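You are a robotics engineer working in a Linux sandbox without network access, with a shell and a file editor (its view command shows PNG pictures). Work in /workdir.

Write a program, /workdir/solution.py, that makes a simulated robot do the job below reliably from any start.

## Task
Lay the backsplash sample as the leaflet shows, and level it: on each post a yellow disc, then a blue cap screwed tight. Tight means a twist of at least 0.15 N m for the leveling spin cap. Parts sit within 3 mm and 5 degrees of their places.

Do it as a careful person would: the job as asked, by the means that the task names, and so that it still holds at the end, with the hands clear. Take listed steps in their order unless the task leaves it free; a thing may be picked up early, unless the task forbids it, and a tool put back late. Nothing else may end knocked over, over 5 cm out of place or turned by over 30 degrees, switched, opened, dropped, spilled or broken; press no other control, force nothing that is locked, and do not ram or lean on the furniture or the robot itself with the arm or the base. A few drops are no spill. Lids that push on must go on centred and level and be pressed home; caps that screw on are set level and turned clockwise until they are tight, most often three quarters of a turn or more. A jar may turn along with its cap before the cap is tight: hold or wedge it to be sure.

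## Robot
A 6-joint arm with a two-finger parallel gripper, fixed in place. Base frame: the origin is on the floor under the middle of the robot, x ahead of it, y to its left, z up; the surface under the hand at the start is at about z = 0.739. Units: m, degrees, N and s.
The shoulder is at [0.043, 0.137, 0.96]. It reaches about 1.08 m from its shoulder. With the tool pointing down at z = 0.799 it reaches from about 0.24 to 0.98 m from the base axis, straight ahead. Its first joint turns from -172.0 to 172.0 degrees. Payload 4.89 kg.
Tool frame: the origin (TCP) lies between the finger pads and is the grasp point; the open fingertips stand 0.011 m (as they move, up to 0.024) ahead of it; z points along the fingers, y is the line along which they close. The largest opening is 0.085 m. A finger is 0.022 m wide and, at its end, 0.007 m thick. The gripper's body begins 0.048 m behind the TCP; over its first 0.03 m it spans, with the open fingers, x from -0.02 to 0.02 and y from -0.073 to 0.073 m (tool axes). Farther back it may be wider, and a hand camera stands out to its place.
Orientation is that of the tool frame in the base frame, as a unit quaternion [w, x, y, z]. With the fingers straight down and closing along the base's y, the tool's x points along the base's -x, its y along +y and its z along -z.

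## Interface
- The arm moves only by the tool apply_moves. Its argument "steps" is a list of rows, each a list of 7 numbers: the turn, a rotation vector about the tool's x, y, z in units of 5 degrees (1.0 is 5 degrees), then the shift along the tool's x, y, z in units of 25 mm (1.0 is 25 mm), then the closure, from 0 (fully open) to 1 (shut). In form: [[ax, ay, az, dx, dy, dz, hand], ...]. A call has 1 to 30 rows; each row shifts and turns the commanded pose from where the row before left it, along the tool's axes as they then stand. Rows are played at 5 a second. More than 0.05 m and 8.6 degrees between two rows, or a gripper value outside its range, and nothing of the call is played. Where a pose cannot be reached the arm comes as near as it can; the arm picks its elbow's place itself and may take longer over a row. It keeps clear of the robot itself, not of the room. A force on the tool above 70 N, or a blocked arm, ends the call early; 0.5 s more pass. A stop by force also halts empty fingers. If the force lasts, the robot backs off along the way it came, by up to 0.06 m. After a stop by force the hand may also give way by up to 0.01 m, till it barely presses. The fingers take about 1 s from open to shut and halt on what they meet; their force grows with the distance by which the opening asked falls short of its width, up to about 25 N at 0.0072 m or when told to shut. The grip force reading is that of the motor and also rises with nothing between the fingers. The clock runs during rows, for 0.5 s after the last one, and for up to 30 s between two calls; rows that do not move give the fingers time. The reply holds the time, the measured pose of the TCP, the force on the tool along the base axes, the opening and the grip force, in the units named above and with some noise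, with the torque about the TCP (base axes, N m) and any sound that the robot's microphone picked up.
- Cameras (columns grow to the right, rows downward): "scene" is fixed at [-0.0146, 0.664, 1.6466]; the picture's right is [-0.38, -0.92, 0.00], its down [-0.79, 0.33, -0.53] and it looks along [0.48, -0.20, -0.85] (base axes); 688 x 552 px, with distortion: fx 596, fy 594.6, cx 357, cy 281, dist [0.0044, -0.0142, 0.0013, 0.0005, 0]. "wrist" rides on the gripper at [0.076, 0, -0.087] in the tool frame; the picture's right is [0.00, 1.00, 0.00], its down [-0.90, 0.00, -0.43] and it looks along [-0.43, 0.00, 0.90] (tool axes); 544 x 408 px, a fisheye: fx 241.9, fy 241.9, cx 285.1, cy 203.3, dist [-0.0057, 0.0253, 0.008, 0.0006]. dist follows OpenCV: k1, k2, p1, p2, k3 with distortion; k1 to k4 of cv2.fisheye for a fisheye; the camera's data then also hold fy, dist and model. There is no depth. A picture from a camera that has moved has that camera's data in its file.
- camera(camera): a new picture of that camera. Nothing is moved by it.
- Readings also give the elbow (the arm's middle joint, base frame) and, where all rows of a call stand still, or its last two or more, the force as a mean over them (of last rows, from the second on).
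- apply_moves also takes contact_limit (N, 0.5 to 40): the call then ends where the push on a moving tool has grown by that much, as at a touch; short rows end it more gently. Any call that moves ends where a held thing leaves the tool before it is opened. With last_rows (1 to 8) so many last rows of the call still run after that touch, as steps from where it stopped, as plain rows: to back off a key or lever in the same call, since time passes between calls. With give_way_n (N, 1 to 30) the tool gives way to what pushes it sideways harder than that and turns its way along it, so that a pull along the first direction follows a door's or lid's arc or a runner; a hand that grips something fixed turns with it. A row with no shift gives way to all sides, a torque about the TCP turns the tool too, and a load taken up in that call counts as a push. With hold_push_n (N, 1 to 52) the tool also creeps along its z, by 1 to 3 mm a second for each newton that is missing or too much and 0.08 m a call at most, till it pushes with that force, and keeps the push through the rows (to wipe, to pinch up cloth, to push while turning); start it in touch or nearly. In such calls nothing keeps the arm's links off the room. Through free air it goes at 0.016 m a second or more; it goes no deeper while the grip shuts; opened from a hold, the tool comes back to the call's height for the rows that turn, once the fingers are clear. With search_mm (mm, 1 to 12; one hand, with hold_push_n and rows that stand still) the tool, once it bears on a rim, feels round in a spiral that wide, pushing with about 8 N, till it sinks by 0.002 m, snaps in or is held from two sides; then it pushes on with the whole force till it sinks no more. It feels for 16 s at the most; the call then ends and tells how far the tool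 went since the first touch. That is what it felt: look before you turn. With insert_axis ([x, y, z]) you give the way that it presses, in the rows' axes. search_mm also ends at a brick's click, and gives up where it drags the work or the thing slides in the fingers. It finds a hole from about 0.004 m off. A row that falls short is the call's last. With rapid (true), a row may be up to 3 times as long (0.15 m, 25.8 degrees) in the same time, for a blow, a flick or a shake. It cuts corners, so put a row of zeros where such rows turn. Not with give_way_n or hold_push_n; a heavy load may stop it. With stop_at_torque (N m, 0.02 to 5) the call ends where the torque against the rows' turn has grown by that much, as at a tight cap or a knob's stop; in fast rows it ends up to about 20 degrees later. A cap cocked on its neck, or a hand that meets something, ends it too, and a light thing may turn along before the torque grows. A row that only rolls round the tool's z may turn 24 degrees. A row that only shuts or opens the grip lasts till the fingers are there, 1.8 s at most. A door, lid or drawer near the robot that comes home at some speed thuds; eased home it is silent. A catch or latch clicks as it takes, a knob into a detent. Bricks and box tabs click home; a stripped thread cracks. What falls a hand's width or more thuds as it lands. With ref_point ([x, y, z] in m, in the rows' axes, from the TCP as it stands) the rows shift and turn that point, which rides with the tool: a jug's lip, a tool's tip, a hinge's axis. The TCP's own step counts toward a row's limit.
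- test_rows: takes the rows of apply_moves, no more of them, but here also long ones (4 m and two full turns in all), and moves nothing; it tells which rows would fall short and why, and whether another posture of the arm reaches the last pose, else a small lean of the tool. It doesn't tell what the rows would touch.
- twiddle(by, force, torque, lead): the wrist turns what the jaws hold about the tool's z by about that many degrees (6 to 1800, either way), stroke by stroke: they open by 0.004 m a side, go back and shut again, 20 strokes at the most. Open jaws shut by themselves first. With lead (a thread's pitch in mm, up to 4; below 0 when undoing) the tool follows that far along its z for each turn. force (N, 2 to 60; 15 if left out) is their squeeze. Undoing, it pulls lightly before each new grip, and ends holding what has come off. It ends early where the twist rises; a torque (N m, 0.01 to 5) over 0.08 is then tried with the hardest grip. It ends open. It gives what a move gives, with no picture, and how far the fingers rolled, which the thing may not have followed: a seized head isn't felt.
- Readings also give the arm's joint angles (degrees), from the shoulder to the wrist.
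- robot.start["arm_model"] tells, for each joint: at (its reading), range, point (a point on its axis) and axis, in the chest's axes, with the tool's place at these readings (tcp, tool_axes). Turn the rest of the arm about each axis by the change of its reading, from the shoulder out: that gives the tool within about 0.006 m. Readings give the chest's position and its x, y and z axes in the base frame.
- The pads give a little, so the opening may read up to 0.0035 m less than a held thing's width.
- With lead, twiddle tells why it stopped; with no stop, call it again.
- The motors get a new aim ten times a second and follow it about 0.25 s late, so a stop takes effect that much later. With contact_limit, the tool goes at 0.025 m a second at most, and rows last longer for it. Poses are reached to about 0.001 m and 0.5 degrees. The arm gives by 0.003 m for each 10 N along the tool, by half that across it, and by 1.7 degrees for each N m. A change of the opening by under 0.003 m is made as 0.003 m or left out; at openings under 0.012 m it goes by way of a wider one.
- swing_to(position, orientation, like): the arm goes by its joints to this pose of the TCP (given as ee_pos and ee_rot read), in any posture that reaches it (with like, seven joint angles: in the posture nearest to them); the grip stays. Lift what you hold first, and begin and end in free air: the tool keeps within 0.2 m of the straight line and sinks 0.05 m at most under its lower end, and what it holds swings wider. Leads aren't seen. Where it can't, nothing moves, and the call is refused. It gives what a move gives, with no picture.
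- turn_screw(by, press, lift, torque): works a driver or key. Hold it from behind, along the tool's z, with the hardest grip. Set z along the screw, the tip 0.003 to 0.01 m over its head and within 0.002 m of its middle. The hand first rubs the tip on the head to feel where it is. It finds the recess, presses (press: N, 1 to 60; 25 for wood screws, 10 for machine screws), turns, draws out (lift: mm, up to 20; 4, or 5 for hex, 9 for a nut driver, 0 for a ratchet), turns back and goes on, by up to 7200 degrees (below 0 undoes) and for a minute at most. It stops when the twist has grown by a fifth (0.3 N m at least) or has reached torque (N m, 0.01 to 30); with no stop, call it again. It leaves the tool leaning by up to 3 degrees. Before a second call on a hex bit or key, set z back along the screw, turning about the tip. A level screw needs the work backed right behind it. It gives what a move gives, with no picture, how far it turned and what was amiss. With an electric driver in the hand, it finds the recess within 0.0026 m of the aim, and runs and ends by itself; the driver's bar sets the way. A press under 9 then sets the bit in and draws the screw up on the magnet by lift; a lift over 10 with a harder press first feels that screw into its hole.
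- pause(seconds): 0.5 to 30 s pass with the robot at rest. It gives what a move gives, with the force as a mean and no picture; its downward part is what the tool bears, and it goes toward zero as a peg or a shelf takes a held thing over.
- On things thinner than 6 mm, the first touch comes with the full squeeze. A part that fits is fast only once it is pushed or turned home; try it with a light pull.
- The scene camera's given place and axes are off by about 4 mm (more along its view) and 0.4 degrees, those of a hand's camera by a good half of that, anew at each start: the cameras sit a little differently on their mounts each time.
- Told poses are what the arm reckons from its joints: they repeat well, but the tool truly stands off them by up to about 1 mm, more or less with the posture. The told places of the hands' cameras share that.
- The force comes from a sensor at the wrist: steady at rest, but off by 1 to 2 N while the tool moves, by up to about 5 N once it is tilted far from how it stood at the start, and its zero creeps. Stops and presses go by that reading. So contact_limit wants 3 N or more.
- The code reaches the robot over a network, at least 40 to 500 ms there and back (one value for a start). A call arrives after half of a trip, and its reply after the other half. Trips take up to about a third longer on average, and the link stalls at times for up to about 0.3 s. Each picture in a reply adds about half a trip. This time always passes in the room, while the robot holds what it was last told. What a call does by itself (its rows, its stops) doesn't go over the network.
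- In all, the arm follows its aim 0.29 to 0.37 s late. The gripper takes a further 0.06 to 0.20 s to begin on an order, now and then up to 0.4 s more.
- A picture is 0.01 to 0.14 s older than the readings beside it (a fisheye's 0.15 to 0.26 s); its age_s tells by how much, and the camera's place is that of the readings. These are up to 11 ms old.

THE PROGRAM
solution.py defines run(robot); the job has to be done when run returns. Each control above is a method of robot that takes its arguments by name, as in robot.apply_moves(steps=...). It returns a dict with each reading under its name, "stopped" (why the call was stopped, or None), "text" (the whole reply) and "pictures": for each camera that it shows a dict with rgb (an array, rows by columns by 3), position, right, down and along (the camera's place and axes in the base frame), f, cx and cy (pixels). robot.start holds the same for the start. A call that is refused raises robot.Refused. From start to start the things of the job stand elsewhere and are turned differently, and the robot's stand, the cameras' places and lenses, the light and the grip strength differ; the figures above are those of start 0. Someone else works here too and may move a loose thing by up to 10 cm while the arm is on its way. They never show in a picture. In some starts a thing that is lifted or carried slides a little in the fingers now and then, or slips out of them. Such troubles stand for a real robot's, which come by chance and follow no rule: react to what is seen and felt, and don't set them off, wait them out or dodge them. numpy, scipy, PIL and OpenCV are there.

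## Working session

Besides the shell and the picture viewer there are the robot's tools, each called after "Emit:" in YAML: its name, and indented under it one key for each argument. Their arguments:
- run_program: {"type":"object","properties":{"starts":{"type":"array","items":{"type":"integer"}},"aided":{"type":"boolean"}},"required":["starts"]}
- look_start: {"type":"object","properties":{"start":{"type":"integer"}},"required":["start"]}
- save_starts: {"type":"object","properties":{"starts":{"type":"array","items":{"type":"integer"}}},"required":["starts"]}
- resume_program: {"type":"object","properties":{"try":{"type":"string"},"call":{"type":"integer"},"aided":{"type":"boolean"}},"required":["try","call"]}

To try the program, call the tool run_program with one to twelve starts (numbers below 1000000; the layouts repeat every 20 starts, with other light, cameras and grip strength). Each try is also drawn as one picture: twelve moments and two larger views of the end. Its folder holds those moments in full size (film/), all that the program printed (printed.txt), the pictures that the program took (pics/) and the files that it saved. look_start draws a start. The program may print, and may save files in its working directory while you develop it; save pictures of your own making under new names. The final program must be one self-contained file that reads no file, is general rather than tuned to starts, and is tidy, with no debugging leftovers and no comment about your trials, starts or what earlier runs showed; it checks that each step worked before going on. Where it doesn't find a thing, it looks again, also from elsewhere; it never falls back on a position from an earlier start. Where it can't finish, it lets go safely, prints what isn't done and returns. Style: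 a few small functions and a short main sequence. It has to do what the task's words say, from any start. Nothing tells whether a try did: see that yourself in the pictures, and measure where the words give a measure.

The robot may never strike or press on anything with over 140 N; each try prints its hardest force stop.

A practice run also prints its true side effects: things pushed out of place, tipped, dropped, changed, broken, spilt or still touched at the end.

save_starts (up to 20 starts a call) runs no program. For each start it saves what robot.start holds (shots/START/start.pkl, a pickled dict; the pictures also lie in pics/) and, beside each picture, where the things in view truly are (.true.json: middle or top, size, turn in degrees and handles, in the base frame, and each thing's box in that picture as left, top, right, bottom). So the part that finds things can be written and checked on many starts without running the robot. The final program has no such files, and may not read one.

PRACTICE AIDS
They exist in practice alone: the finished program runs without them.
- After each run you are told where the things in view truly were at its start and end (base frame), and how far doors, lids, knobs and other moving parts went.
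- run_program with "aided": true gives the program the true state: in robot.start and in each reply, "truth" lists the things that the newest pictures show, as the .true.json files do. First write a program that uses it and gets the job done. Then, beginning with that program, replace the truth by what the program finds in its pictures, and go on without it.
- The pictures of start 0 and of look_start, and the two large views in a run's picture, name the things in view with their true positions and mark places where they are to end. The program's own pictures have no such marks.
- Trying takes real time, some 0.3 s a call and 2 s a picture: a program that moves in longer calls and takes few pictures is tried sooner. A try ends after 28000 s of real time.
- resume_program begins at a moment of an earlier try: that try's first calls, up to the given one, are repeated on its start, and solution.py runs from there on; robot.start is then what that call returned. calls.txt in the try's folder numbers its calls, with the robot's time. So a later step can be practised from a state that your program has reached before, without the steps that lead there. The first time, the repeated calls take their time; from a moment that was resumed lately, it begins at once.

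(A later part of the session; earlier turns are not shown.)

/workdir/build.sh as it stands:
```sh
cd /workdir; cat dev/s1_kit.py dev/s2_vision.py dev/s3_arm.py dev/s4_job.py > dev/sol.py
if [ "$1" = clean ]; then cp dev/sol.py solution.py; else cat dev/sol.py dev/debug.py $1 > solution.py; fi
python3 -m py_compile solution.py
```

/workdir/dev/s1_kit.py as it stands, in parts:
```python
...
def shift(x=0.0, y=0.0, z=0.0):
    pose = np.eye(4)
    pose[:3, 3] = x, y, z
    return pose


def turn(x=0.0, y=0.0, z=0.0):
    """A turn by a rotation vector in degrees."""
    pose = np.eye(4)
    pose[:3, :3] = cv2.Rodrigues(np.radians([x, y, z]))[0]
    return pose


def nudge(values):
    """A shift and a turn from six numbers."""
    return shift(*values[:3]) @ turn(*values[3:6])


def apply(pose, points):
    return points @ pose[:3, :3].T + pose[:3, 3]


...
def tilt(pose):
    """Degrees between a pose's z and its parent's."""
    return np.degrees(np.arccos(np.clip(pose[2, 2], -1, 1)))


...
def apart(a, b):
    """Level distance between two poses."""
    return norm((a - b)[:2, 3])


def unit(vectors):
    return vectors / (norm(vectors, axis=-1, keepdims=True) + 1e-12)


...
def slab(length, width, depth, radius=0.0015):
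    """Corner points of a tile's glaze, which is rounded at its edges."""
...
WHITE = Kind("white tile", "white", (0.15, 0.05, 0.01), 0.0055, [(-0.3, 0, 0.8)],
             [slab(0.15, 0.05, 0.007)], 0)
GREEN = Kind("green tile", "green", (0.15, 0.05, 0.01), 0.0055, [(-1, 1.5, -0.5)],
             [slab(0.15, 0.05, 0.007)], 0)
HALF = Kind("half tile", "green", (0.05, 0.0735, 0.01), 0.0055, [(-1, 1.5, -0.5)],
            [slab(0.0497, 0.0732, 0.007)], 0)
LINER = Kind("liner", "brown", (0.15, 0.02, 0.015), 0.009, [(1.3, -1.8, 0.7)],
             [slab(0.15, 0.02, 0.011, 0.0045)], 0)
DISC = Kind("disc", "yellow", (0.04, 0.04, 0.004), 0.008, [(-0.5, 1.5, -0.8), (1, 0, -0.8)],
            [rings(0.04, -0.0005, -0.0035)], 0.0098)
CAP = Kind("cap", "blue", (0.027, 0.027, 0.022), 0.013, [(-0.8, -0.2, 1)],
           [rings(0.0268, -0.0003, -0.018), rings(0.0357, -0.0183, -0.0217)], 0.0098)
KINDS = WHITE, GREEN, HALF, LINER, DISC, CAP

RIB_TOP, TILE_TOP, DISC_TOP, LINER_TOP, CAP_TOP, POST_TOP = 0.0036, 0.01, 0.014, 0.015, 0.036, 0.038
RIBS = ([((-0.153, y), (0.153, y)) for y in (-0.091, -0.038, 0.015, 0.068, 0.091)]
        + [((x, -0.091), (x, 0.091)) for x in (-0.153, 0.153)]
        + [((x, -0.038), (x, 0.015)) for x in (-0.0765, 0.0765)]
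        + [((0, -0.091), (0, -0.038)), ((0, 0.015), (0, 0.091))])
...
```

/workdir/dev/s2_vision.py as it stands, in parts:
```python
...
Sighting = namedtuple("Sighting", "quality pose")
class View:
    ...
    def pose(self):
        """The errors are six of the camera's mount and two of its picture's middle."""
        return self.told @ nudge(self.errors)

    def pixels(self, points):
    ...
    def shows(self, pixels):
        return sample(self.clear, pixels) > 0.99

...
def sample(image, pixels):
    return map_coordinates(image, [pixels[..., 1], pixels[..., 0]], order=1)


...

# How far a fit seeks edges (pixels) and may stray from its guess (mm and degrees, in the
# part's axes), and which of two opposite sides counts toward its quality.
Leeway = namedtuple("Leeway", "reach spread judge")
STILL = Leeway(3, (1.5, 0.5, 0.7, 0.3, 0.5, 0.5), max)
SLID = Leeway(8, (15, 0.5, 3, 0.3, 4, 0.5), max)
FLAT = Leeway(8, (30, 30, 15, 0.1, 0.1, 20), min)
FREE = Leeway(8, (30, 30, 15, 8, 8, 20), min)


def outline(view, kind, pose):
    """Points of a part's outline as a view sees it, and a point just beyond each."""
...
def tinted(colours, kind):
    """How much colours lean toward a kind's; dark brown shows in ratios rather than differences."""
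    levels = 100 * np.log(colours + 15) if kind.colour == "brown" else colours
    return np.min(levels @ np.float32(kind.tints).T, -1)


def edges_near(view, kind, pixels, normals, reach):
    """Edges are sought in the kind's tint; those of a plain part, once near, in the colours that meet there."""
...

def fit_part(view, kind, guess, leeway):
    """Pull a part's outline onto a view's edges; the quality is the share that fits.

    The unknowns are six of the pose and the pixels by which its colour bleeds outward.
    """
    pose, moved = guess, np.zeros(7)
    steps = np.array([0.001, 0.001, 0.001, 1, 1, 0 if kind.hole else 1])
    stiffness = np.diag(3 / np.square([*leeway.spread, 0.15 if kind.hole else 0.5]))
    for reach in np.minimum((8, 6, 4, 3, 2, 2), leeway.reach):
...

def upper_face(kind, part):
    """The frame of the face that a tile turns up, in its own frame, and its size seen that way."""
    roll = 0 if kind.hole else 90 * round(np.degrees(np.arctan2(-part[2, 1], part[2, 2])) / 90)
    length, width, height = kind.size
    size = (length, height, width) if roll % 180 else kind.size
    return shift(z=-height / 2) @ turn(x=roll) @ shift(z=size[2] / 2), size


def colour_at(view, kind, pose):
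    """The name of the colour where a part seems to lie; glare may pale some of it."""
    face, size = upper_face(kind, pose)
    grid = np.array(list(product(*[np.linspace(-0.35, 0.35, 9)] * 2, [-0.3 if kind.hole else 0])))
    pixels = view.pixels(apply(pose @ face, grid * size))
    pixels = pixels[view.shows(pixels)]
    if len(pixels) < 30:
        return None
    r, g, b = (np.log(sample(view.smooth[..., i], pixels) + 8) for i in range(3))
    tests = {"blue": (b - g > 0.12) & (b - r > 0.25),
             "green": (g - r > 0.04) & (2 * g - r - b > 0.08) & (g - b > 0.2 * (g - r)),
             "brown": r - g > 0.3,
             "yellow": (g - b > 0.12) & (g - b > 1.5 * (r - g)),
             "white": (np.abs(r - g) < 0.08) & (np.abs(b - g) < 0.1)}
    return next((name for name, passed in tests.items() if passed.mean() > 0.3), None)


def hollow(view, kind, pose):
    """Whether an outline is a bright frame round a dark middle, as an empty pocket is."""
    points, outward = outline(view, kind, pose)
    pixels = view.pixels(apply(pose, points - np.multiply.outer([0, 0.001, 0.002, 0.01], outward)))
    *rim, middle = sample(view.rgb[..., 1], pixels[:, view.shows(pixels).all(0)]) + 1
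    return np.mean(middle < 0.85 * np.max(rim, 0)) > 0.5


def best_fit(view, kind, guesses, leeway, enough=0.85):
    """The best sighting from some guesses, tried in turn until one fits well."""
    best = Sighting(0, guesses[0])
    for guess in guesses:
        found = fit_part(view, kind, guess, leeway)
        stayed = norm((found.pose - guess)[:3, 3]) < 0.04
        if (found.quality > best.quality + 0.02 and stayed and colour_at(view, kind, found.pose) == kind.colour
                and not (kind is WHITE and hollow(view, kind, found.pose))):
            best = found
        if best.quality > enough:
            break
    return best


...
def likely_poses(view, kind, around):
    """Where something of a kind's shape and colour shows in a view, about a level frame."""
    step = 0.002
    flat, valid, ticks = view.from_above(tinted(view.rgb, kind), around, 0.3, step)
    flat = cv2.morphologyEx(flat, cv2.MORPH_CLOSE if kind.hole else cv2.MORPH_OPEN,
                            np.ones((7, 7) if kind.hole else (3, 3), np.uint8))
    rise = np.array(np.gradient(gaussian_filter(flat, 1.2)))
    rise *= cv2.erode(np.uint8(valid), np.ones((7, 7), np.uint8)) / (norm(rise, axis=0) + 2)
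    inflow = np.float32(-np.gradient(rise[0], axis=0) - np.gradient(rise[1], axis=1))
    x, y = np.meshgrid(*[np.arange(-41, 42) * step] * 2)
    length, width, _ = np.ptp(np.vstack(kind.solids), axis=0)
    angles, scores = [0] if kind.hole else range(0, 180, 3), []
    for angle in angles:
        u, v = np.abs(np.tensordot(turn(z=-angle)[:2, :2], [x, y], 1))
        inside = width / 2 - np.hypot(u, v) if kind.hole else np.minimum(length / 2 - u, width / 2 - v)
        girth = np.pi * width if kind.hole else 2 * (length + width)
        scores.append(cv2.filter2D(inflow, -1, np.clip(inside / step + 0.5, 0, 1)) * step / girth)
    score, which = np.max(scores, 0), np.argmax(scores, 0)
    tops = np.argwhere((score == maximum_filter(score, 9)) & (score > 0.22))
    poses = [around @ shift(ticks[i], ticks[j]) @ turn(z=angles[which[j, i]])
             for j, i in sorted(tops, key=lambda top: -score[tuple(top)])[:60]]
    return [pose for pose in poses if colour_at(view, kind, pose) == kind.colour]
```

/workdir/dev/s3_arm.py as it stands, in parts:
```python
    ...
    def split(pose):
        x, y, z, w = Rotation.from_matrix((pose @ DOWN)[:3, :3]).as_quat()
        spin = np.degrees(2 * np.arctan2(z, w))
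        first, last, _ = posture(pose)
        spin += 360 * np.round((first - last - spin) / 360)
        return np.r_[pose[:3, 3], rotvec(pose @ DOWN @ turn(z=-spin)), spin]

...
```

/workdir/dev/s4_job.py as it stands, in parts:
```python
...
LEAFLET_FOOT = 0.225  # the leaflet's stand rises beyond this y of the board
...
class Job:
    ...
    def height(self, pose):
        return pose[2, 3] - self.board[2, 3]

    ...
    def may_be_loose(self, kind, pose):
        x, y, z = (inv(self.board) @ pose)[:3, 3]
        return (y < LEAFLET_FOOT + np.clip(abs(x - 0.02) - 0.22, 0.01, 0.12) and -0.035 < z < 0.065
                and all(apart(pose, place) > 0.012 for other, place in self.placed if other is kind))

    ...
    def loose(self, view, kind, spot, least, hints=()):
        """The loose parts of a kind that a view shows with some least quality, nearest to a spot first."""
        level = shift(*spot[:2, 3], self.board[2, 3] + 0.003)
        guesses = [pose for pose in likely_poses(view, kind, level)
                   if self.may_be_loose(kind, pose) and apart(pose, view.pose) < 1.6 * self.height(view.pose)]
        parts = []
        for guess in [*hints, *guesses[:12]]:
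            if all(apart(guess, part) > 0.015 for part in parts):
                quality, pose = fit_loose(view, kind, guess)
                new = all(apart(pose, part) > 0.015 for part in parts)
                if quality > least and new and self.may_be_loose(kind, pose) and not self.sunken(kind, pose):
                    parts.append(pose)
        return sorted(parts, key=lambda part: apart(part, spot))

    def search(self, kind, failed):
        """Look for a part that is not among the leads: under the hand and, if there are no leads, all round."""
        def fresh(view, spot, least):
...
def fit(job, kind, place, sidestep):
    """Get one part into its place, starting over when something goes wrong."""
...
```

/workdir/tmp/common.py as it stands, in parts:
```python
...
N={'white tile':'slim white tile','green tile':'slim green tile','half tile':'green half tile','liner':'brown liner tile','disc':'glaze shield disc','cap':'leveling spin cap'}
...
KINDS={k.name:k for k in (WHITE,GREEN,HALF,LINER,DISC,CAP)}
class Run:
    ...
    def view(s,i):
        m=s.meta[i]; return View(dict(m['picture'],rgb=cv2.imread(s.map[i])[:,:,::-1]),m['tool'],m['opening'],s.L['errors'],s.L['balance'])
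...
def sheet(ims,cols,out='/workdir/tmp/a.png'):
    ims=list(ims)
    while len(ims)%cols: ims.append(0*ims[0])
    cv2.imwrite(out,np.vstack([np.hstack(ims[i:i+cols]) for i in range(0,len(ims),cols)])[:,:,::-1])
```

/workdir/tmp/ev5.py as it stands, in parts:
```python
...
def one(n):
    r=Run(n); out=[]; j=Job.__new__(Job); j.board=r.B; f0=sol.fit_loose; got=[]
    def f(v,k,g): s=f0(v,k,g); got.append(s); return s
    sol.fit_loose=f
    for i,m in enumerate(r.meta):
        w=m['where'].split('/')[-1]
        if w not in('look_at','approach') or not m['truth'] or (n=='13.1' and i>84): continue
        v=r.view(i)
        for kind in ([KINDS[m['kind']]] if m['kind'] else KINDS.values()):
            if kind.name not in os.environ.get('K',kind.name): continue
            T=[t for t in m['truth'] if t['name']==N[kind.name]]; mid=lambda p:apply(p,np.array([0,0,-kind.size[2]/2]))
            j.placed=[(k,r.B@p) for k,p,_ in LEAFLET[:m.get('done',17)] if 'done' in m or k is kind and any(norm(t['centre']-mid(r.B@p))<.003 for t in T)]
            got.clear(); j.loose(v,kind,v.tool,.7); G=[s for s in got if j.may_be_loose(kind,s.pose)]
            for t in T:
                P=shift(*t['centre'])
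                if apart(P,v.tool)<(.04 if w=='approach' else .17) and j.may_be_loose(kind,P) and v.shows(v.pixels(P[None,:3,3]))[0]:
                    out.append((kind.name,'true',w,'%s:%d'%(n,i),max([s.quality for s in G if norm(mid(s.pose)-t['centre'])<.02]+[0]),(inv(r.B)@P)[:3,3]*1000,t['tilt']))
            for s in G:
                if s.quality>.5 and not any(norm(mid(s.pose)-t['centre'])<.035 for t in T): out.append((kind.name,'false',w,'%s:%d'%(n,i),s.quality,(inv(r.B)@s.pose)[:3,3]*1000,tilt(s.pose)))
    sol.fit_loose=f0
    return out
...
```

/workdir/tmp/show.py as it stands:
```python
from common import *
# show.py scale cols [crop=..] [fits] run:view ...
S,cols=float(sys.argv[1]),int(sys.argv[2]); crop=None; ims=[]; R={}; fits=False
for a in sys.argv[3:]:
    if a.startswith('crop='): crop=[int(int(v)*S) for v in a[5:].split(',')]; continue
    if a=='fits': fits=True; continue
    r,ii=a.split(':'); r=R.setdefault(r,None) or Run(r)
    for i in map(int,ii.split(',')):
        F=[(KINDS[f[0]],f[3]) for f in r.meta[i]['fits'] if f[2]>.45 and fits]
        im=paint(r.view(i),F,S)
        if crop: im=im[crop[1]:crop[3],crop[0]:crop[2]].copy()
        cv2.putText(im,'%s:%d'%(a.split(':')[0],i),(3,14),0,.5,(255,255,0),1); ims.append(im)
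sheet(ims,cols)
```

```bash
cd /workdir && cat > tmp/st1.py <<'E'
from common import *
from collections import defaultdict
def contrast(view,kind,pose):
    points,outward=outline(view,kind,pose)
    px=view.pixels(apply(pose,points+np.multiply.outer([-0.004,0.004],outward)))
    px=px[:,view.shows(px).all(0)]
    if px.shape[1]<3: return 0
    a,b=tinted(np.dstack([sample(view.smooth[...,i],px) for i in range(3)]),kind)
    return np.median(a-b)
def chroma(view,kind,pose):
    face,size=upper_face(kind,pose)
    grid=np.array(list(product(*[np.linspace(-0.35,0.35,9)]*2,[-0.3 if kind.hole else 0])))
    px=view.pixels(apply(pose@face,grid*size)); px=px[view.shows(px)]
    r,g,b=(np.log(sample(view.smooth[...,i],px)+8) for i in range(3))
    return np.median(r-g),np.median(g-b)
S=defaultdict(list)
for n in sys.argv[1:]:
    r=Run(n)
    for i,m in enumerate(r.meta):
        if not m['truth'] or not m['fits']: continue
        v=None; seen=[]
        for name,g,q,p in m['fits']:
            if q<.55 or any(apart(p,s)<.005 for s in seen): continue
            seen.append(p)
            k=KINDS[name]; v=v or r.view(i); mid=apply(p,np.array([0,0,-k.size[2]/2]))
            d=min([norm(mid-t['centre']) for t in m['truth'] if t['name']==N[name]]+[1])
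            if .012<d<.05 or (name=='cap' and d>.012 and q>.8): continue
            S[name,d<.013].append((contrast(v,k,p),q,*chroma(v,k,p),'%s:%d'%(n,i)))
for k in sorted(S):
    a=np.array([x[:4] for x in S[k]]); P=[0,1,5,50,95,99,100]
    print(k,len(a),'contrast',np.percentile(a[:,0],P).round(0),'r-g',np.nanpercentile(a[:,2],P),'g-b',np.nanpercentile(a[:,3],P),[x[4] for x in sorted(S[k],reverse=not k[1])[:3]])
E
python3 tmp/st1.py 12.4 12.9 13.1 13.4 13.5 13.7 13.11 13.19 14.2 14.3 14.6 14.9 14.16 14.24
```

```text
('cap', np.False_) 20 contrast [  8.  17.  55. 103. 126. 127. 127.] r-g [-1.35 -1.3  -1.11 -0.42 -0.32 -0.25 -0.23] g-b [-0.57 -0.56 -0.54 -0.37 -0.23 -0.17 -0.15] ['13.1:82', '13.1:95', '13.1:92']
('cap', np.True_) 192 contrast [ 43.  49.  66. 116. 156. 169. 176.] r-g [-1.71 -1.61 -0.94 -0.56 -0.27 -0.24 -0.18] g-b [-0.66 -0.65 -0.63 -0.42 -0.29 -0.24 -0.18] ['13.11:74', '13.11:97', '12.4:28']
('disc', np.False_) 35 contrast [-0. -0. -0.  2. 16. 20. 21.] r-g [0.03 0.03 0.03 0.12 0.22 0.23 0.23] g-b [0.12 0.13 0.13 0.25 0.44 0.47 0.48] ['14.2:83', '13.11:48', '14.2:67']
('disc', np.True_) 242 contrast [ 9. 25. 30. 49. 71. 85. 92.] r-g [0.06 0.09 0.1  0.16 0.27 0.29 0.29] g-b [0.12 0.21 0.28 0.54 1.61 2.38 2.44] ['14.2:81', '14.9:85', '13.11:9']
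('green tile', np.False_) 7 contrast [ 6.  7.  7. 41. 46. 47. 48.] r-g [-0.27 -0.27 -0.27 -0.24 -0.17 -0.16 -0.16] g-b [0.14 0.14 0.14 0.17 0.21 0.22 0.22] ['12.9:9', '14.9:9', '13.4:9']
('green tile', np.True_) 71 contrast [25. 27. 32. 40. 55. 58. 58.] r-g [-0.37 -0.34 -0.3  -0.23 -0.13 -0.1  -0.1 ] g-b [0.06 0.06 0.07 0.13 0.21 0.24 0.26] ['13.19:24', '13.11:25', '14.24:31']
('half tile', np.True_) 116 contrast [29. 30. 36. 48. 62. 64. 64.] r-g [-0.4  -0.4  -0.39 -0.32 -0.21 -0.19 -0.17] g-b [0.06 0.07 0.1  0.18 0.27 0.3  0.31] ['13.19:20', '13.19:28', '13.11:21']
('liner', np.False_) 6 contrast [-6. -6. -4.  8. 44. 45. 45.] r-g [0.26 0.26 0.28 0.56 0.75 0.76 0.76] g-b [-0.61 -0.61 -0.6  -0.43  0.46  0.57  0.59] ['14.16:144', '14.16:109', '14.24:186']
('liner', np.True_) 112 contrast [ 9.  9. 12. 33. 52. 56. 57.] r-g [0.2  0.26 0.28 0.44 0.63 0.71 0.73] g-b [0.02 0.04 0.06 0.18 0.53 0.61 0.67] ['13.19:8', '14.6:8', '14.6:58']
('white tile', np.False_) 23 contrast [-7. -6. -4. 12. 43. 61. 66.] r-g [-0.02 -0.02 -0.02 -0.    0.01  0.01  0.01] g-b [-0.04 -0.03 -0.02 -0.01  0.01  0.02  0.02] ['13.7:32', '14.2:13', '14.6:19']
('white tile', np.True_) 262 contrast [ 17.  23.  39.  74. 100. 104. 120.] r-g [-0.08 -0.03 -0.02 -0.01  0.01  0.02  0.02] g-b [-0.05 -0.04 -0.04 -0.02  0.    0.    0.  ] ['14.24:19', '14.24:20', '14.24:13']
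numpy/_core/fromnumeric.py:3860: RuntimeWarning: Mean of empty slice.
  return _methods._mean(a, axis=axis, dtype=dtype,
numpy/_core/_methods.py:144: RuntimeWarning: invalid value encountered in divide
  ret = ret.dtype.type(ret / rcount)
```

```bash
cd /workdir && cat > tmp/cs.py <<'E'
from common import *
ims=[]
for s in range(40):
    d=pickle.load(open('shots/%d/start.pkl'%s,'rb'))
    ims.append(cv2.resize(d['pictures']['wrist']['rgb'][:300],None,fx=.36,fy=.36,interpolation=cv2.INTER_AREA))
sheet(ims,8)
for n,vs in (('14.16',range(72,90)),('14.24',range(74,90))):
    r=Run(n)
    for i in vs:
        T=[t for t in r.meta[i]['truth'] if t['name']==N['liner'] and t['tilt']>150]
        if not T: continue
        t=T[0]; v=r.view(i); P=shift(*t['centre'])@turn(z=t['yaw'])@shift(z=.0075)
        out=[]
        for y in (0,-.03,.03):
            px=v.pixels(apply(P,np.array([[x,y,0] for x in np.linspace(-.06,.06,25)]))); px=px[v.shows(px)]
            if len(px)<20: break
            c=np.array([np.median(sample(v.smooth[...,k],px)) for k in range(3)]); out+=[c.round(),-np.diff(np.log(c+8))]
        if out and apart(P,v.tool)<.2: print(n,i,'%.2f'%apart(P,v.tool),*out)
E
python3 tmp/cs.py
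```

```text
14.16 82 0.03 [182. 166. 153.] [0.08 0.08] [136. 108.  78.] [0.22 0.3 ] [162. 133. 102.] [0.18 0.25]
14.24 74 0.07 [199. 181. 174.] [0.09 0.04] [193. 176. 155.] [0.09 0.12] [193. 177. 151.] [0.08 0.15]
14.24 75 0.11 [179. 164. 158.] [0.09 0.03] [177. 163. 144.] [0.08 0.12] [172. 157. 135.] [0.09 0.14]
14.24 76 0.11 [174. 158. 153.] [0.09 0.03] [168. 154. 135.] [0.08 0.13] [173. 159. 138.] [0.08 0.13]
14.24 85 0.15 [199. 179. 170.] [0.1  0.05] [193. 175. 149.] [0.1  0.15] [196. 178. 151.] [0.09 0.16]
14.24 86 0.15 [181. 166. 159.] [0.09 0.04] [174. 160. 139.] [0.08 0.14] [168. 152. 129.] [0.1  0.16]
```

View /workdir/tmp/a.png

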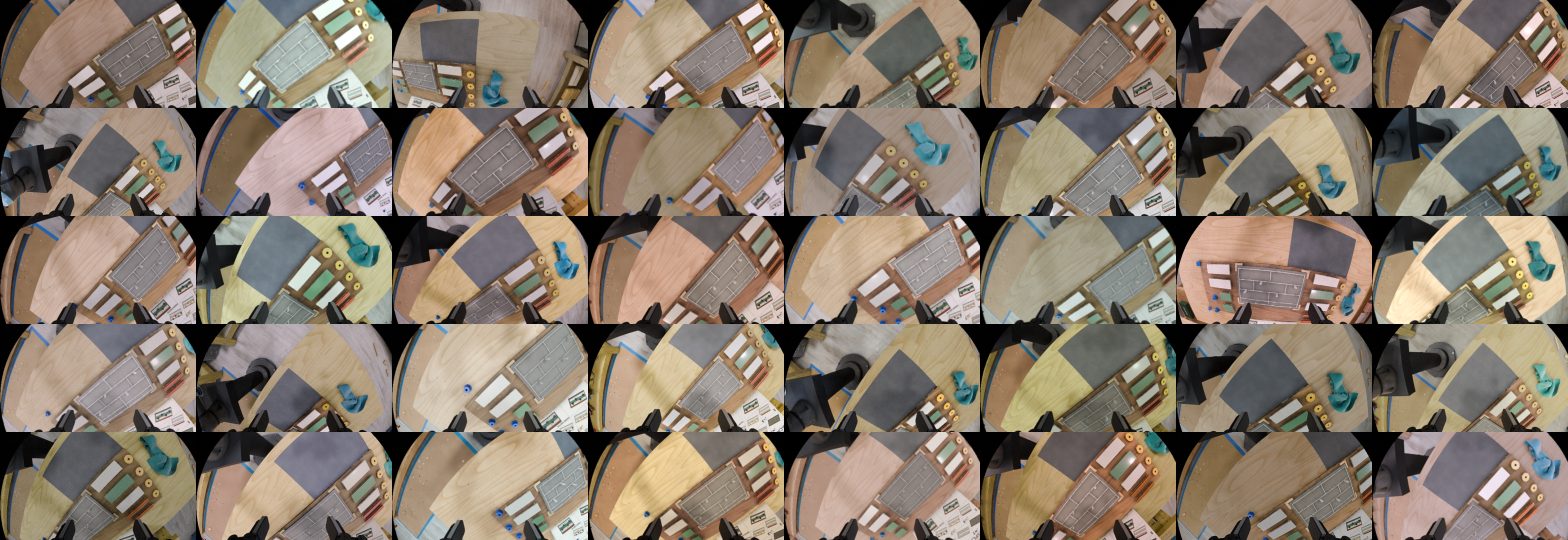

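```bash
cd /workdir && mkdir -p bak && cp -r dev bak/dev_014 && python3 - <<'E'
import re
p='dev/s1_kit.py'; s=open(p).read()
s=s.replace('''KINDS = WHITE, GREEN, HALF, LINER, DISC, CAP
''','''KINDS = WHITE, GREEN, HALF, LINER, DISC, CAP

# A liner on its back shows only its unglazed foot; the frame of each in that of the other.
FOOT = LINER._replace(colour="pale", tints=[(0, -0.3, 1.3)], solids=[slab(0.15, 0.02, 0.004, 0.0002)])
UPTURNED = shift(z=-LINER.size[2]) @ turn(x=180)
''')
open(p,'w').write(s)

p='dev/s2_vision.py'; s=open(p).read()
s=s.replace('''# How far a fit seeks edges (pixels) and may stray from its guess (mm and degrees, in the
# part's axes), and which of two opposite sides counts toward its quality.
Leeway = namedtuple("Leeway", "reach spread judge")
STILL = Leeway(3, (1.5, 0.5, 0.7, 0.3, 0.5, 0.5), max)
SLID = Leeway(8, (15, 0.5, 3, 0.3, 4, 0.5), max)
FLAT = Leeway(8, (30, 30, 15, 0.1, 0.1, 20), min)
FREE = Leeway(8, (30, 30, 15, 8, 8, 20), min)
''','''# How far a fit seeks edges (pixels) and may stray from its guess (mm and degrees, in the
# part's axes), and whether the part is in the fingers, which hide some of its sides.
Leeway = namedtuple("Leeway", "reach spread held")
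STILL = Leeway(3, (1.5, 0.5, 0.7, 0.3, 0.5, 0.5), True)
SLID = Leeway(8, (15, 0.5, 3, 0.3, 4, 0.5), True)
FLAT = Leeway(8, (30, 30, 15, 0.1, 0.1, 20), False)
FREE = Leeway(8, (30, 30, 15, 8, 8, 20), False)
''')
a=s.index('def fit_part('); b=s.index('def upper_face(')
s=s[:a]+'''def sight_outline(view, kind, pose, bleed, reach):
    """A row for each shown point of an outline: its side, how clear its edge is, how far off
    that lies, and how the point moves with each unknown of the fit."""
    points, outward = outline(view, kind, pose)
    pixels = view.pixels(apply(pose, points))
    shown = view.shows(pixels)
    if shown.mean() < 0.3:
        return np.empty((0, 10))
    points, outward, pixels = points[shown], outward[shown], pixels[shown]
    normals = unit(view.pixels(apply(pose, points + 1e-4 * outward)) - pixels)
    offset, strength = edges_near(view, kind, pixels + bleed * normals, normals, reach)
    trust = np.clip(strength / np.clip(0.4 * np.percentile(strength, 80), 3, 8), 0, 1) ** 2
    slopes = [np.sum((view.pixels(apply(pose @ nudge(0.1 * step), points)) - pixels) * normals, 1) * 10
              for step in np.diag(fit_units(kind))]
    x, y, _ = (outward @ upper_face(kind, pose)[0][:3, :3]).T
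    sides = np.round(np.arctan2(y, x) / (np.pi / 2)) % 4
    sides[norm(points[:, :2], axis=1) < kind.hole] = 4
    return np.column_stack([sides, trust, offset, *slopes, np.ones(len(points))])


def fit_units(kind):
    return np.array([0.001, 0.001, 0.001, 1, 1, 0 if kind.hole else 1])


def fit_part(views, kind, guess, leeway):
    """Pull a part's outline onto the edges in some views; the quality is the share that fits.

    The unknowns are six of the pose and the pixels by which its colour bleeds outward.
    """
    pose, moved = guess, np.zeros(7)
    stiffness = np.diag(3 / np.square([*leeway.spread, 0.15 if kind.hole else 0.5]))
    for reach in np.minimum((8, 6, 4, 3, 2, 2), leeway.reach):
        rows = np.vstack([sight_outline(view, kind, pose, moved[6], reach) for view in views])
        if not len(rows):
            return Sighting(0, guess)
        sides, trust, offset, slopes = rows[:, 0].astype(int), rows[:, 1], rows[:, 2], rows[:, 3:]
        weight, change = trust * len(sides) / (2 * np.bincount(sides)[sides] + len(sides) / 8), np.zeros(7)
        for slack in (reach, reach / 2, reach / 4, reach / 5):
            weighted = slopes.T * weight / (1 + ((offset - slopes @ change) / slack) ** 2)
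            change = np.linalg.solve(weighted @ slopes + stiffness, weighted @ offset - stiffness @ moved)
        pose, moved = pose @ nudge(change[:6] * fit_units(kind)), moved + change
    fits = trust * np.exp(-0.5 * (offset - slopes @ change) ** 2)
    score = {side: fits[sides == side].mean() for side in range(5) if np.sum(sides == side) > 2}
    around = [score.get(side, 0) for side in range(4)]
    weakest = min(max(around[::2]) if leeway.held else min(around), score.get(4, 1))
    return Sighting(min(fits.mean(), 0.3 + weakest), pose)


'''+s[b:]
s=s.replace('''             "brown": r - g > 0.3,
             "yellow": (g - b > 0.12) & (g - b > 1.5 * (r - g)),
             "white": (np.abs(r - g) < 0.08) & (np.abs(b - g) < 0.1)}
''','''             "yellow": (g - b > 0.15) & (g - b > 1.5 * (r - g)),
             "brown": r - g > np.minimum(0.3, 0.12 + np.abs(g - b)),
             "pale": (np.abs(r - g - 0.1) < 0.05) & (np.abs(g - b - 0.06) < 0.08),
             "white": (np.abs(r - g) < 0.08) & (np.abs(b - g) < 0.1)}
''')
a=s.index('def hollow('); b=s.index('def best_fit(')
s=s[:a]+'''def stands_out(view, kind, pose):
    """Whether an outline's inside differs from what is round it; an empty pocket has only a bright rim."""
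    points, outward = outline(view, kind, pose)
    pixels = view.pixels(apply(pose, points - np.multiply.outer([-4, 0, 1, 2, 4, 10], outward) / 1000))
    pixels = pixels[:, view.shows(pixels).all(0)]
    colours = np.dstack([sample(view.rgb[..., i], pixels) for i in range(3)])
    outside, *rim, inside, middle = tinted(colours, kind)
    hollow = kind is WHITE and np.sum(middle < 0.85 * np.max(rim, 0)) > len(middle) / 2
    return not hollow and np.sum(inside - outside > (18 if kind.hole else 5)) > len(inside) / 2


'''+s[b:]
s=s.replace('''        found = fit_part(view, kind, guess, leeway)
''','''        found = fit_part([view], kind, guess, leeway)
''')
s=s.replace('''        if (found.quality > best.quality + 0.02 and stayed and colour_at(view, kind, found.pose) == kind.colour
                and not (kind is WHITE and hollow(view, kind, found.pose))):
''','''        if (found.quality > best.quality + 0.02 and stayed and colour_at(view, kind, found.pose) == kind.colour
                and (leeway.held or stands_out(view, kind, found.pose))):
''')
open(p,'w').write(s)

p='dev/s4_job.py'; s=open(p).read()
s=s.replace('''        return (y < LEAFLET_FOOT + np.clip(abs(x - 0.02) - 0.22, 0.01, 0.12) and -0.035 < z < 0.065
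''','''        return (abs(x) < 0.65 and -0.42 < y < LEAFLET_FOOT + np.clip(abs(x - 0.02) - 0.22, 0.01, 0.12)
                and -0.035 < z < 0.065
''')
s=s.replace('''        guesses = [pose for pose in likely_poses(view, kind, level)
                   if self.may_be_loose(kind, pose) and apart(pose, view.pose) < 1.6 * self.height(view.pose)]
''','''        guesses = [pose for pose in likely_poses(view, kind, level)
                   if self.may_be_loose(kind, pose) and apart(pose, view.pose) < 1.4 * self.height(view.pose)]
''')
s=s.replace('''                    parts.append(pose)
        return sorted(''','''                    parts.append(pose)
        if kind is LINER:
            feet = [hint @ UPTURNED for hint in hints if tilt(hint) > 135]
            parts += [foot @ UPTURNED for foot in self.loose(view, FOOT, spot, least, feet)]
        return sorted(''')
open(p,'w').write(s)
E
sh build.sh && sed -i 's/def f(v,k,g): s=f0(v,k,g); got.append(s); return s/def f(v,k,g): s=f0(v,k,g); got.append(s._replace(pose=s.pose@UPTURNED) if k is FOOT else s); return s/' tmp/ev5.py && sed -i "s/or (n=='13.1' and i>84)/or (n in('13.1','14.16','14.24') and i>90)/" tmp/ev5.py && time python3 tmp/ev5.py 13.4 13.5 13.7 13.11 13.19 14.2 14.3 14.6 14.9 14.16 14.24
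```

```text
white tile 135 mean 0.98 low 13.5:9=0.30 | false 5 14.9:21=0.99@-294,2,0/0 13.4:9=0.65@89,90,-4/33 13.4:14=0.65@-229,-82,10/3
green tile 38 mean 0.96 low  | false 2 14.16:28=0.77@281,178,-19/25 13.4:9=0.61@287,158,6/0 14.16:28=0.56@-155,-10,-2/10
half tile 42 mean 0.96 low  | false 0 
liner 77 mean 0.81 low 13.11:39=0.00 14.6:8=0.00 14.6:64=0.00 14.16:50=0.30 14.24:75=0.30 14.24:86=0.57 14.24:65=0.57 14.24:85=0.58 | false 33 14.24:81=0.77@245,30,-7/179 14.24:89=0.72@509,87,-9/163 13.19:8=0.70@-631,-3,-16/172
disc 99 mean 0.94 low 14.2:84=0.70 | false 0 13.5:9=0.54@-495,-18,-1/39
cap 71 mean 0.94 low 14.3:114=0.00 | false 3 14.3:114=0.68@-101,-17,2/26 14.9:101=0.66@-55,48,6/117 14.9:107=0.60@-35,33,7/105
real	3m59.729s
user	7m39.756s
sys	0m11.856s
```

```bash
cd /workdir && python3 tmp/show.py .95 3 14.9:21 13.11:39 14.6:8,64 14.16:50,28 14.24:81 14.3:114 13.5:9
```

```text
(no output)
```

View /workdir/tmp/a.png

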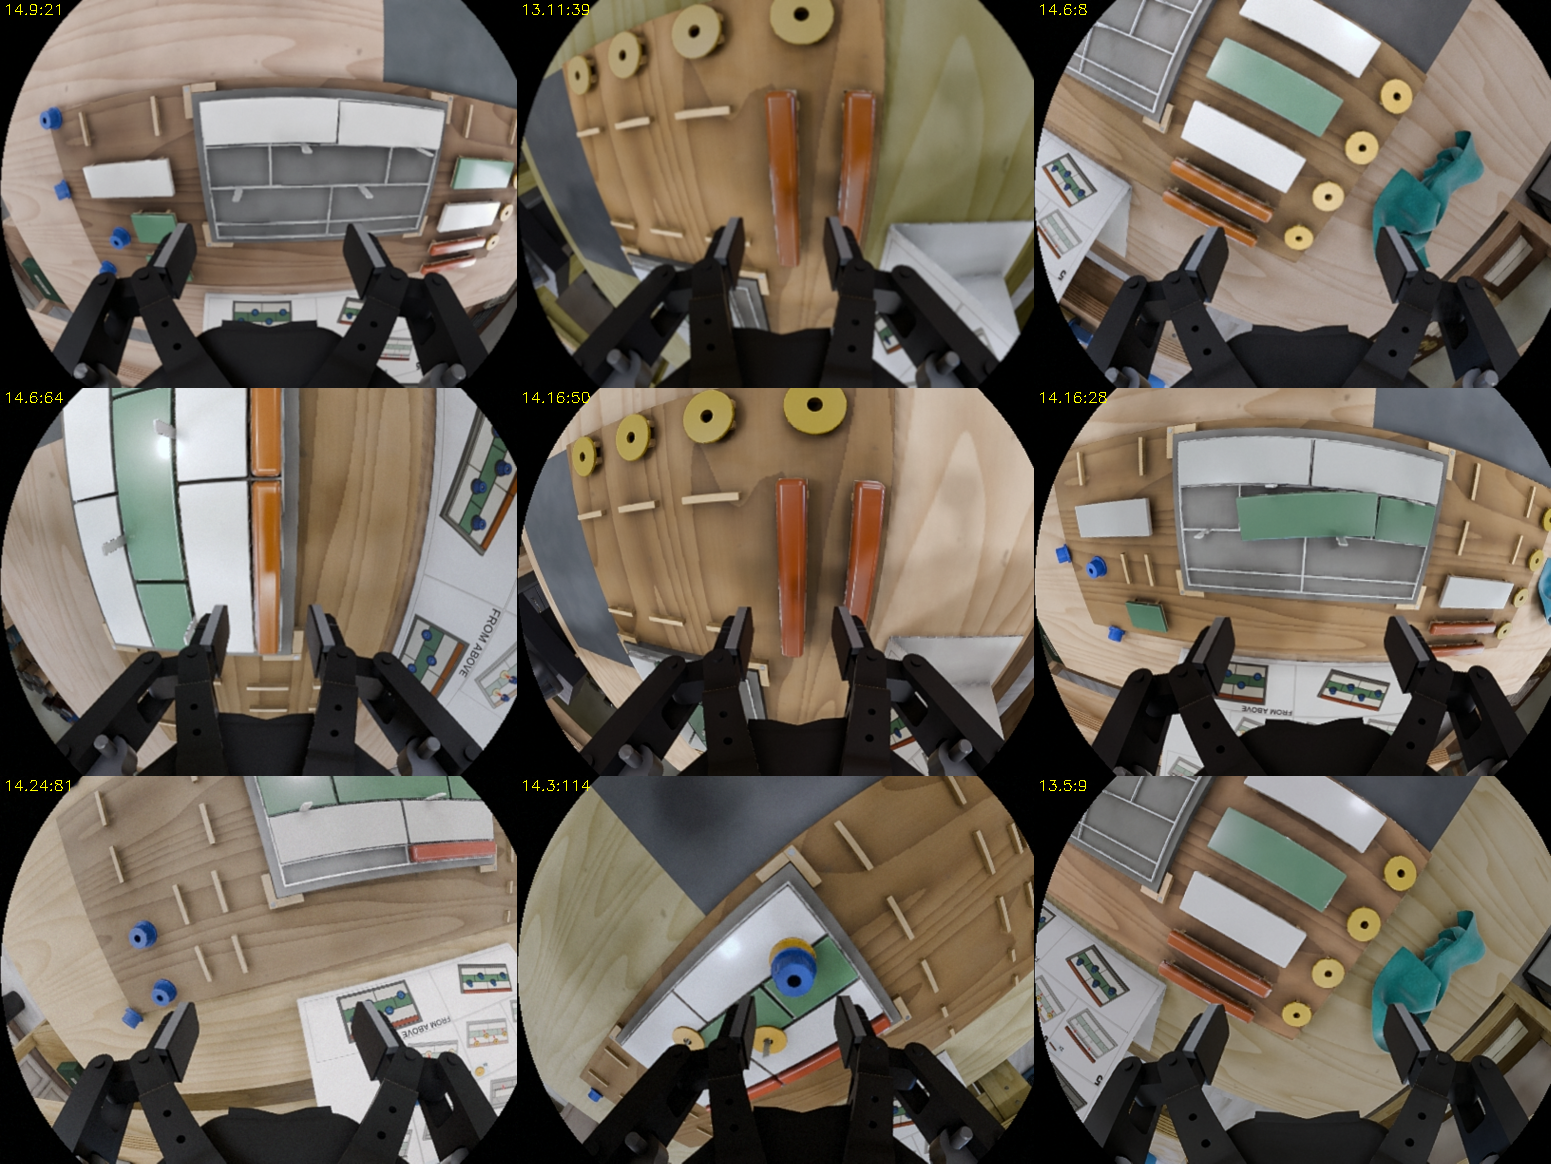

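```bash
cd /workdir && python3 - <<'E'
p='dev/s2_vision.py'; s=open(p).read()
a=s.index('def colour_at('); b=s.index('def stands_out(')
s=s[:a]+'''def has_colour(view, kind, pose):
    """Whether a kind's colour shows where a part seems to lie; glare may pale some of it."""
    face, size = upper_face(kind, pose)
    grid = np.array(list(product(*[np.linspace(-0.35, 0.35, 9)] * 2, [-0.3 if kind.hole else 0])))
    pixels = view.pixels(apply(pose @ face, grid * size))
    pixels = pixels[view.shows(pixels)]
    if len(pixels) < 30:
        return False
    r, g, b = (np.log(sample(view.smooth[..., i], pixels) + 8) for i in range(3))
    green = (g - r > 0.04) & (2 * g - r - b > 0.08) & (g - b > 0.2 * (g - r))
    tests = {"green": green,
             "blue": (b - g > 0.12) & (b - r > 0.25),
             "yellow": (g - b > 0.15) & (g - b > 1.5 * (r - g)) & ~green,
             "brown": r - g > np.minimum(0.3, 0.12 + np.abs(g - b)),
             "pale": (np.abs(r - g - 0.1) < 0.05) & (np.abs(g - b - 0.06) < 0.07),
             "white": (np.abs(r - g) < 0.08) & (np.abs(b - g) < 0.1) & (green.mean() < 0.15)}
    return tests[kind.colour].mean() > 0.3


'''+s[b:]
s=s.replace('colour_at(view, kind, found.pose) == kind.colour','has_colour(view, kind, found.pose)').replace('colour_at(view, kind, pose) == kind.colour','has_colour(view, kind, pose)')
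s=s.replace('''    levels = 100 * np.log(colours + 15) if kind.colour == "brown" else colours
    return np.min(levels @ np.float32(kind.tints).T, -1)
''','''    if kind.colour == "brown":
        colours = 100 * np.log(np.maximum(colours, 0.55 * colours[..., 1:2]) + 15)
    return np.min(colours @ np.float32(kind.tints).T, -1)
''')
s=s.replace('(18 if kind.hole else 5)','(18 if kind.hole else 10)')
open(p,'w').write(s)
E
sh build.sh && time python3 tmp/ev5.py 13.4 13.5 13.7 13.11 13.19 14.2 14.3 14.6 14.9 14.16 14.24; python3 tmp/ev3.py 13.4 13.5 13.7 13.11 13.19 14.2 14.3 14.6 14.9 14.16 14.24 -v
```

```text
white tile 135 mean 0.98 low 13.5:9=0.30 | false 3 13.4:9=0.65@89,90,-4/33 13.4:14=0.65@-229,-82,10/3 13.11:10=0.63@90,89,-3/34
green tile 38 mean 0.96 low  | false 2 14.16:28=0.77@281,178,-19/25 13.4:9=0.61@287,158,6/0 14.2:27=0.56@-156,-9,-2/9
half tile 42 mean 0.96 low  | false 0 
liner 77 mean 0.83 low 14.6:56=0.00 13.11:39=0.30 14.16:50=0.30 14.24:75=0.30 14.24:86=0.57 14.24:65=0.57 14.24:85=0.58 14.24:58=0.59 | false 22 14.24:81=0.77@245,30,-7/179 13.19:8=0.70@-631,-3,-16/172 14.24:89=0.69@600,-50,23/179
disc 99 mean 0.94 low 14.2:84=0.70 | false 0 13.5:9=0.54@-495,-18,-1/39
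cap 71 mean 0.94 low 14.3:114=0.00 | false 3 14.3:114=0.68@-101,-17,2/26 14.9:101=0.66@-55,48,6/117 14.9:107=0.60@-35,33,7/105
   liner hand 13.11:45 [ 0.69  1.48 -0.13 -0.57  0.26]
   cap hand 13.11:73 [ 0.89  2.08 -0.65 -3.55  0.21]
   cap hand 13.11:96 [ 0.84  3.02  0.07 -4.09  0.03]
   cap hand 13.11:97 [ 0.76  3.45 -0.87 -4.27  0.19]
   disc hand 14.2:90 [ 0.33 -1.07 -0.14  1.45  1.22]
   half tile hand 14.3:23 [ 0.63  1.06 -0.23 -0.86  1.91]
   liner hover 14.6:56 [  0.63  -8.48   1.61 -17.79  80.73]
   liner hand 14.6:57 [ 0.68 -0.01 -0.32  0.2   0.08]
   liner hand 14.6:61 [ 0.64  0.64 -0.74 -5.28  3.98]
   disc hand 14.9:85 [ 0.63  1.2  -0.56 -0.88  0.21]
cap         far     37 mean [ 0.97  0.48 -0.4  -1.97  0.  ] sd [0.02 1.58 1.17 2.21 0.  ] minq 0.87 max [5.66 4.39 7.46 0.  ]
cap         hand    32 mean [ 0.93  0.35 -0.32 -0.56  0.19] sd [0.05 1.03 0.33 1.52 0.18] minq 0.76 max [3.45 0.87 4.27 0.76]
cap         hover   25 mean [ 0.96  0.36 -0.49 -0.37  0.  ] sd [0.02 0.6  0.34 1.14 0.  ] minq 0.89 max [1.3  1.1  2.35 0.01]
disc        far     62 mean [ 0.95  1.04  0.2  -2.06  0.  ] sd [0.12 2.13 2.26 2.22 0.  ] minq 0.00 max [ 7.32 15.28  7.42  0.  ]
disc        hand    43 mean [ 0.86  0.06 -0.4  -0.2   0.22] sd [0.11 0.81 0.36 1.15 0.19] minq 0.33 max [1.64 1.17 2.65 1.22]
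disc        hover   26 mean [ 0.91  0.28 -0.44 -0.36  0.  ] sd [0.03 0.72 0.37 1.17 0.  ] minq 0.86 max [1.68 1.31 2.44 0.  ]
green tile  far     18 mean [ 0.97 -0.29 -0.32  0.26  0.  ] sd [0.04 0.45 0.58 0.97 0.  ] minq 0.87 max [1.1  1.44 1.83 0.  ]
green tile  hand    24 mean [ 0.86  0.24 -0.23  0.01  0.2 ] sd [0.05 0.48 0.49 0.66 0.13] minq 0.78 max [1.21 0.92 1.58 0.58]
green tile  hover   16 mean [ 0.96  0.23 -0.07  0.29  0.  ] sd [0.03 0.46 0.45 0.69 0.  ] minq 0.89 max [1.29 0.79 1.41 0.01]
half tile   far     27 mean [ 0.97  0.07  0.71 -0.61  0.  ] sd [0.02 0.66 0.6  1.15 0.  ] minq 0.89 max [1.52 1.68 2.49 0.01]
half tile   hand    34 mean [ 0.88 -0.12 -0.1   0.27  0.27] sd [0.09 0.58 0.46 0.77 0.3 ] minq 0.63 max [1.34 1.07 1.78 1.91]
half tile   hover   22 mean [ 0.96 -0.18 -0.14  0.57  0.35] sd [0.02 0.56 0.45 0.75 1.09] minq 0.90 max [1.47 1.19 1.92 4.05]
liner       far     40 mean [ 0.79  2.15  1.91 -2.95  4.15] sd [ 0.26  6.98  7.68  5.66 14.07] minq 0.00 max [28.04 22.49 17.53 88.65]
liner       hand    23 mean [ 0.82  0.52 -0.12 -0.6   0.74] sd [0.07 0.57 0.34 1.16 1.3 ] minq 0.64 max [1.48 0.74 5.28 4.36]
liner       hover   23 mean [ 0.87  0.2   0.02 -0.84  3.51] sd [ 0.06  1.92  0.59  3.72 16.46] minq 0.63 max [ 8.48  1.61 17.79 80.73]
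white tile  far    103 mean [ 0.91 -0.01 -1.02  1.12  0.11] sd [0.21 1.65 5.12 3.18 0.63] minq 0.30 max [ 9.85 33.46 21.02  5.35]
white tile  hand    65 mean [ 0.94  0.11 -0.18  0.37  0.22] sd [0.05 0.49 0.5  0.66 0.15] minq 0.70 max [1.38 1.25 1.79 1.09]
white tile  hover   47 mean [ 0.99 -0.02 -0.31  0.51  0.  ] sd [0.01 0.51 0.61 0.72 0.  ] minq 0.96 max [1.6  1.59 2.06 0.01]
real	4m1.879s
user	7m39.532s
sys	0m11.709s
```

```bash
cd /workdir && cat > tmp/z3.py <<'E'
from common import *
ims=[]
for a in sys.argv[1:]:
    n,i=a.split(':'); r=Run(n); v=r.view(int(i)); c=v.rgb[80:300,245:325]
    L=100*np.log(c+15)
    def g(t): t=(t-np.median(t)); return np.dstack([np.clip(110+t*2.5,0,255)]*3)
    row=[c,g(tinted(c,LINER)),g(L@[1,-1,0]),g(L@[1.3,-1.8,.7]),g(L@[0,1,-1])]
    ims.append(cv2.resize(np.hstack(row).clip(0,255).astype(np.uint8),None,fx=1.9,fy=1.9,interpolation=cv2.INTER_CUBIC))
sheet(ims,2)
E
python3 tmp/z3.py 14.6:56 13.11:39 14.16:50 14.6:61 14.9:57 14.24:49
```

```text
(no output)
```

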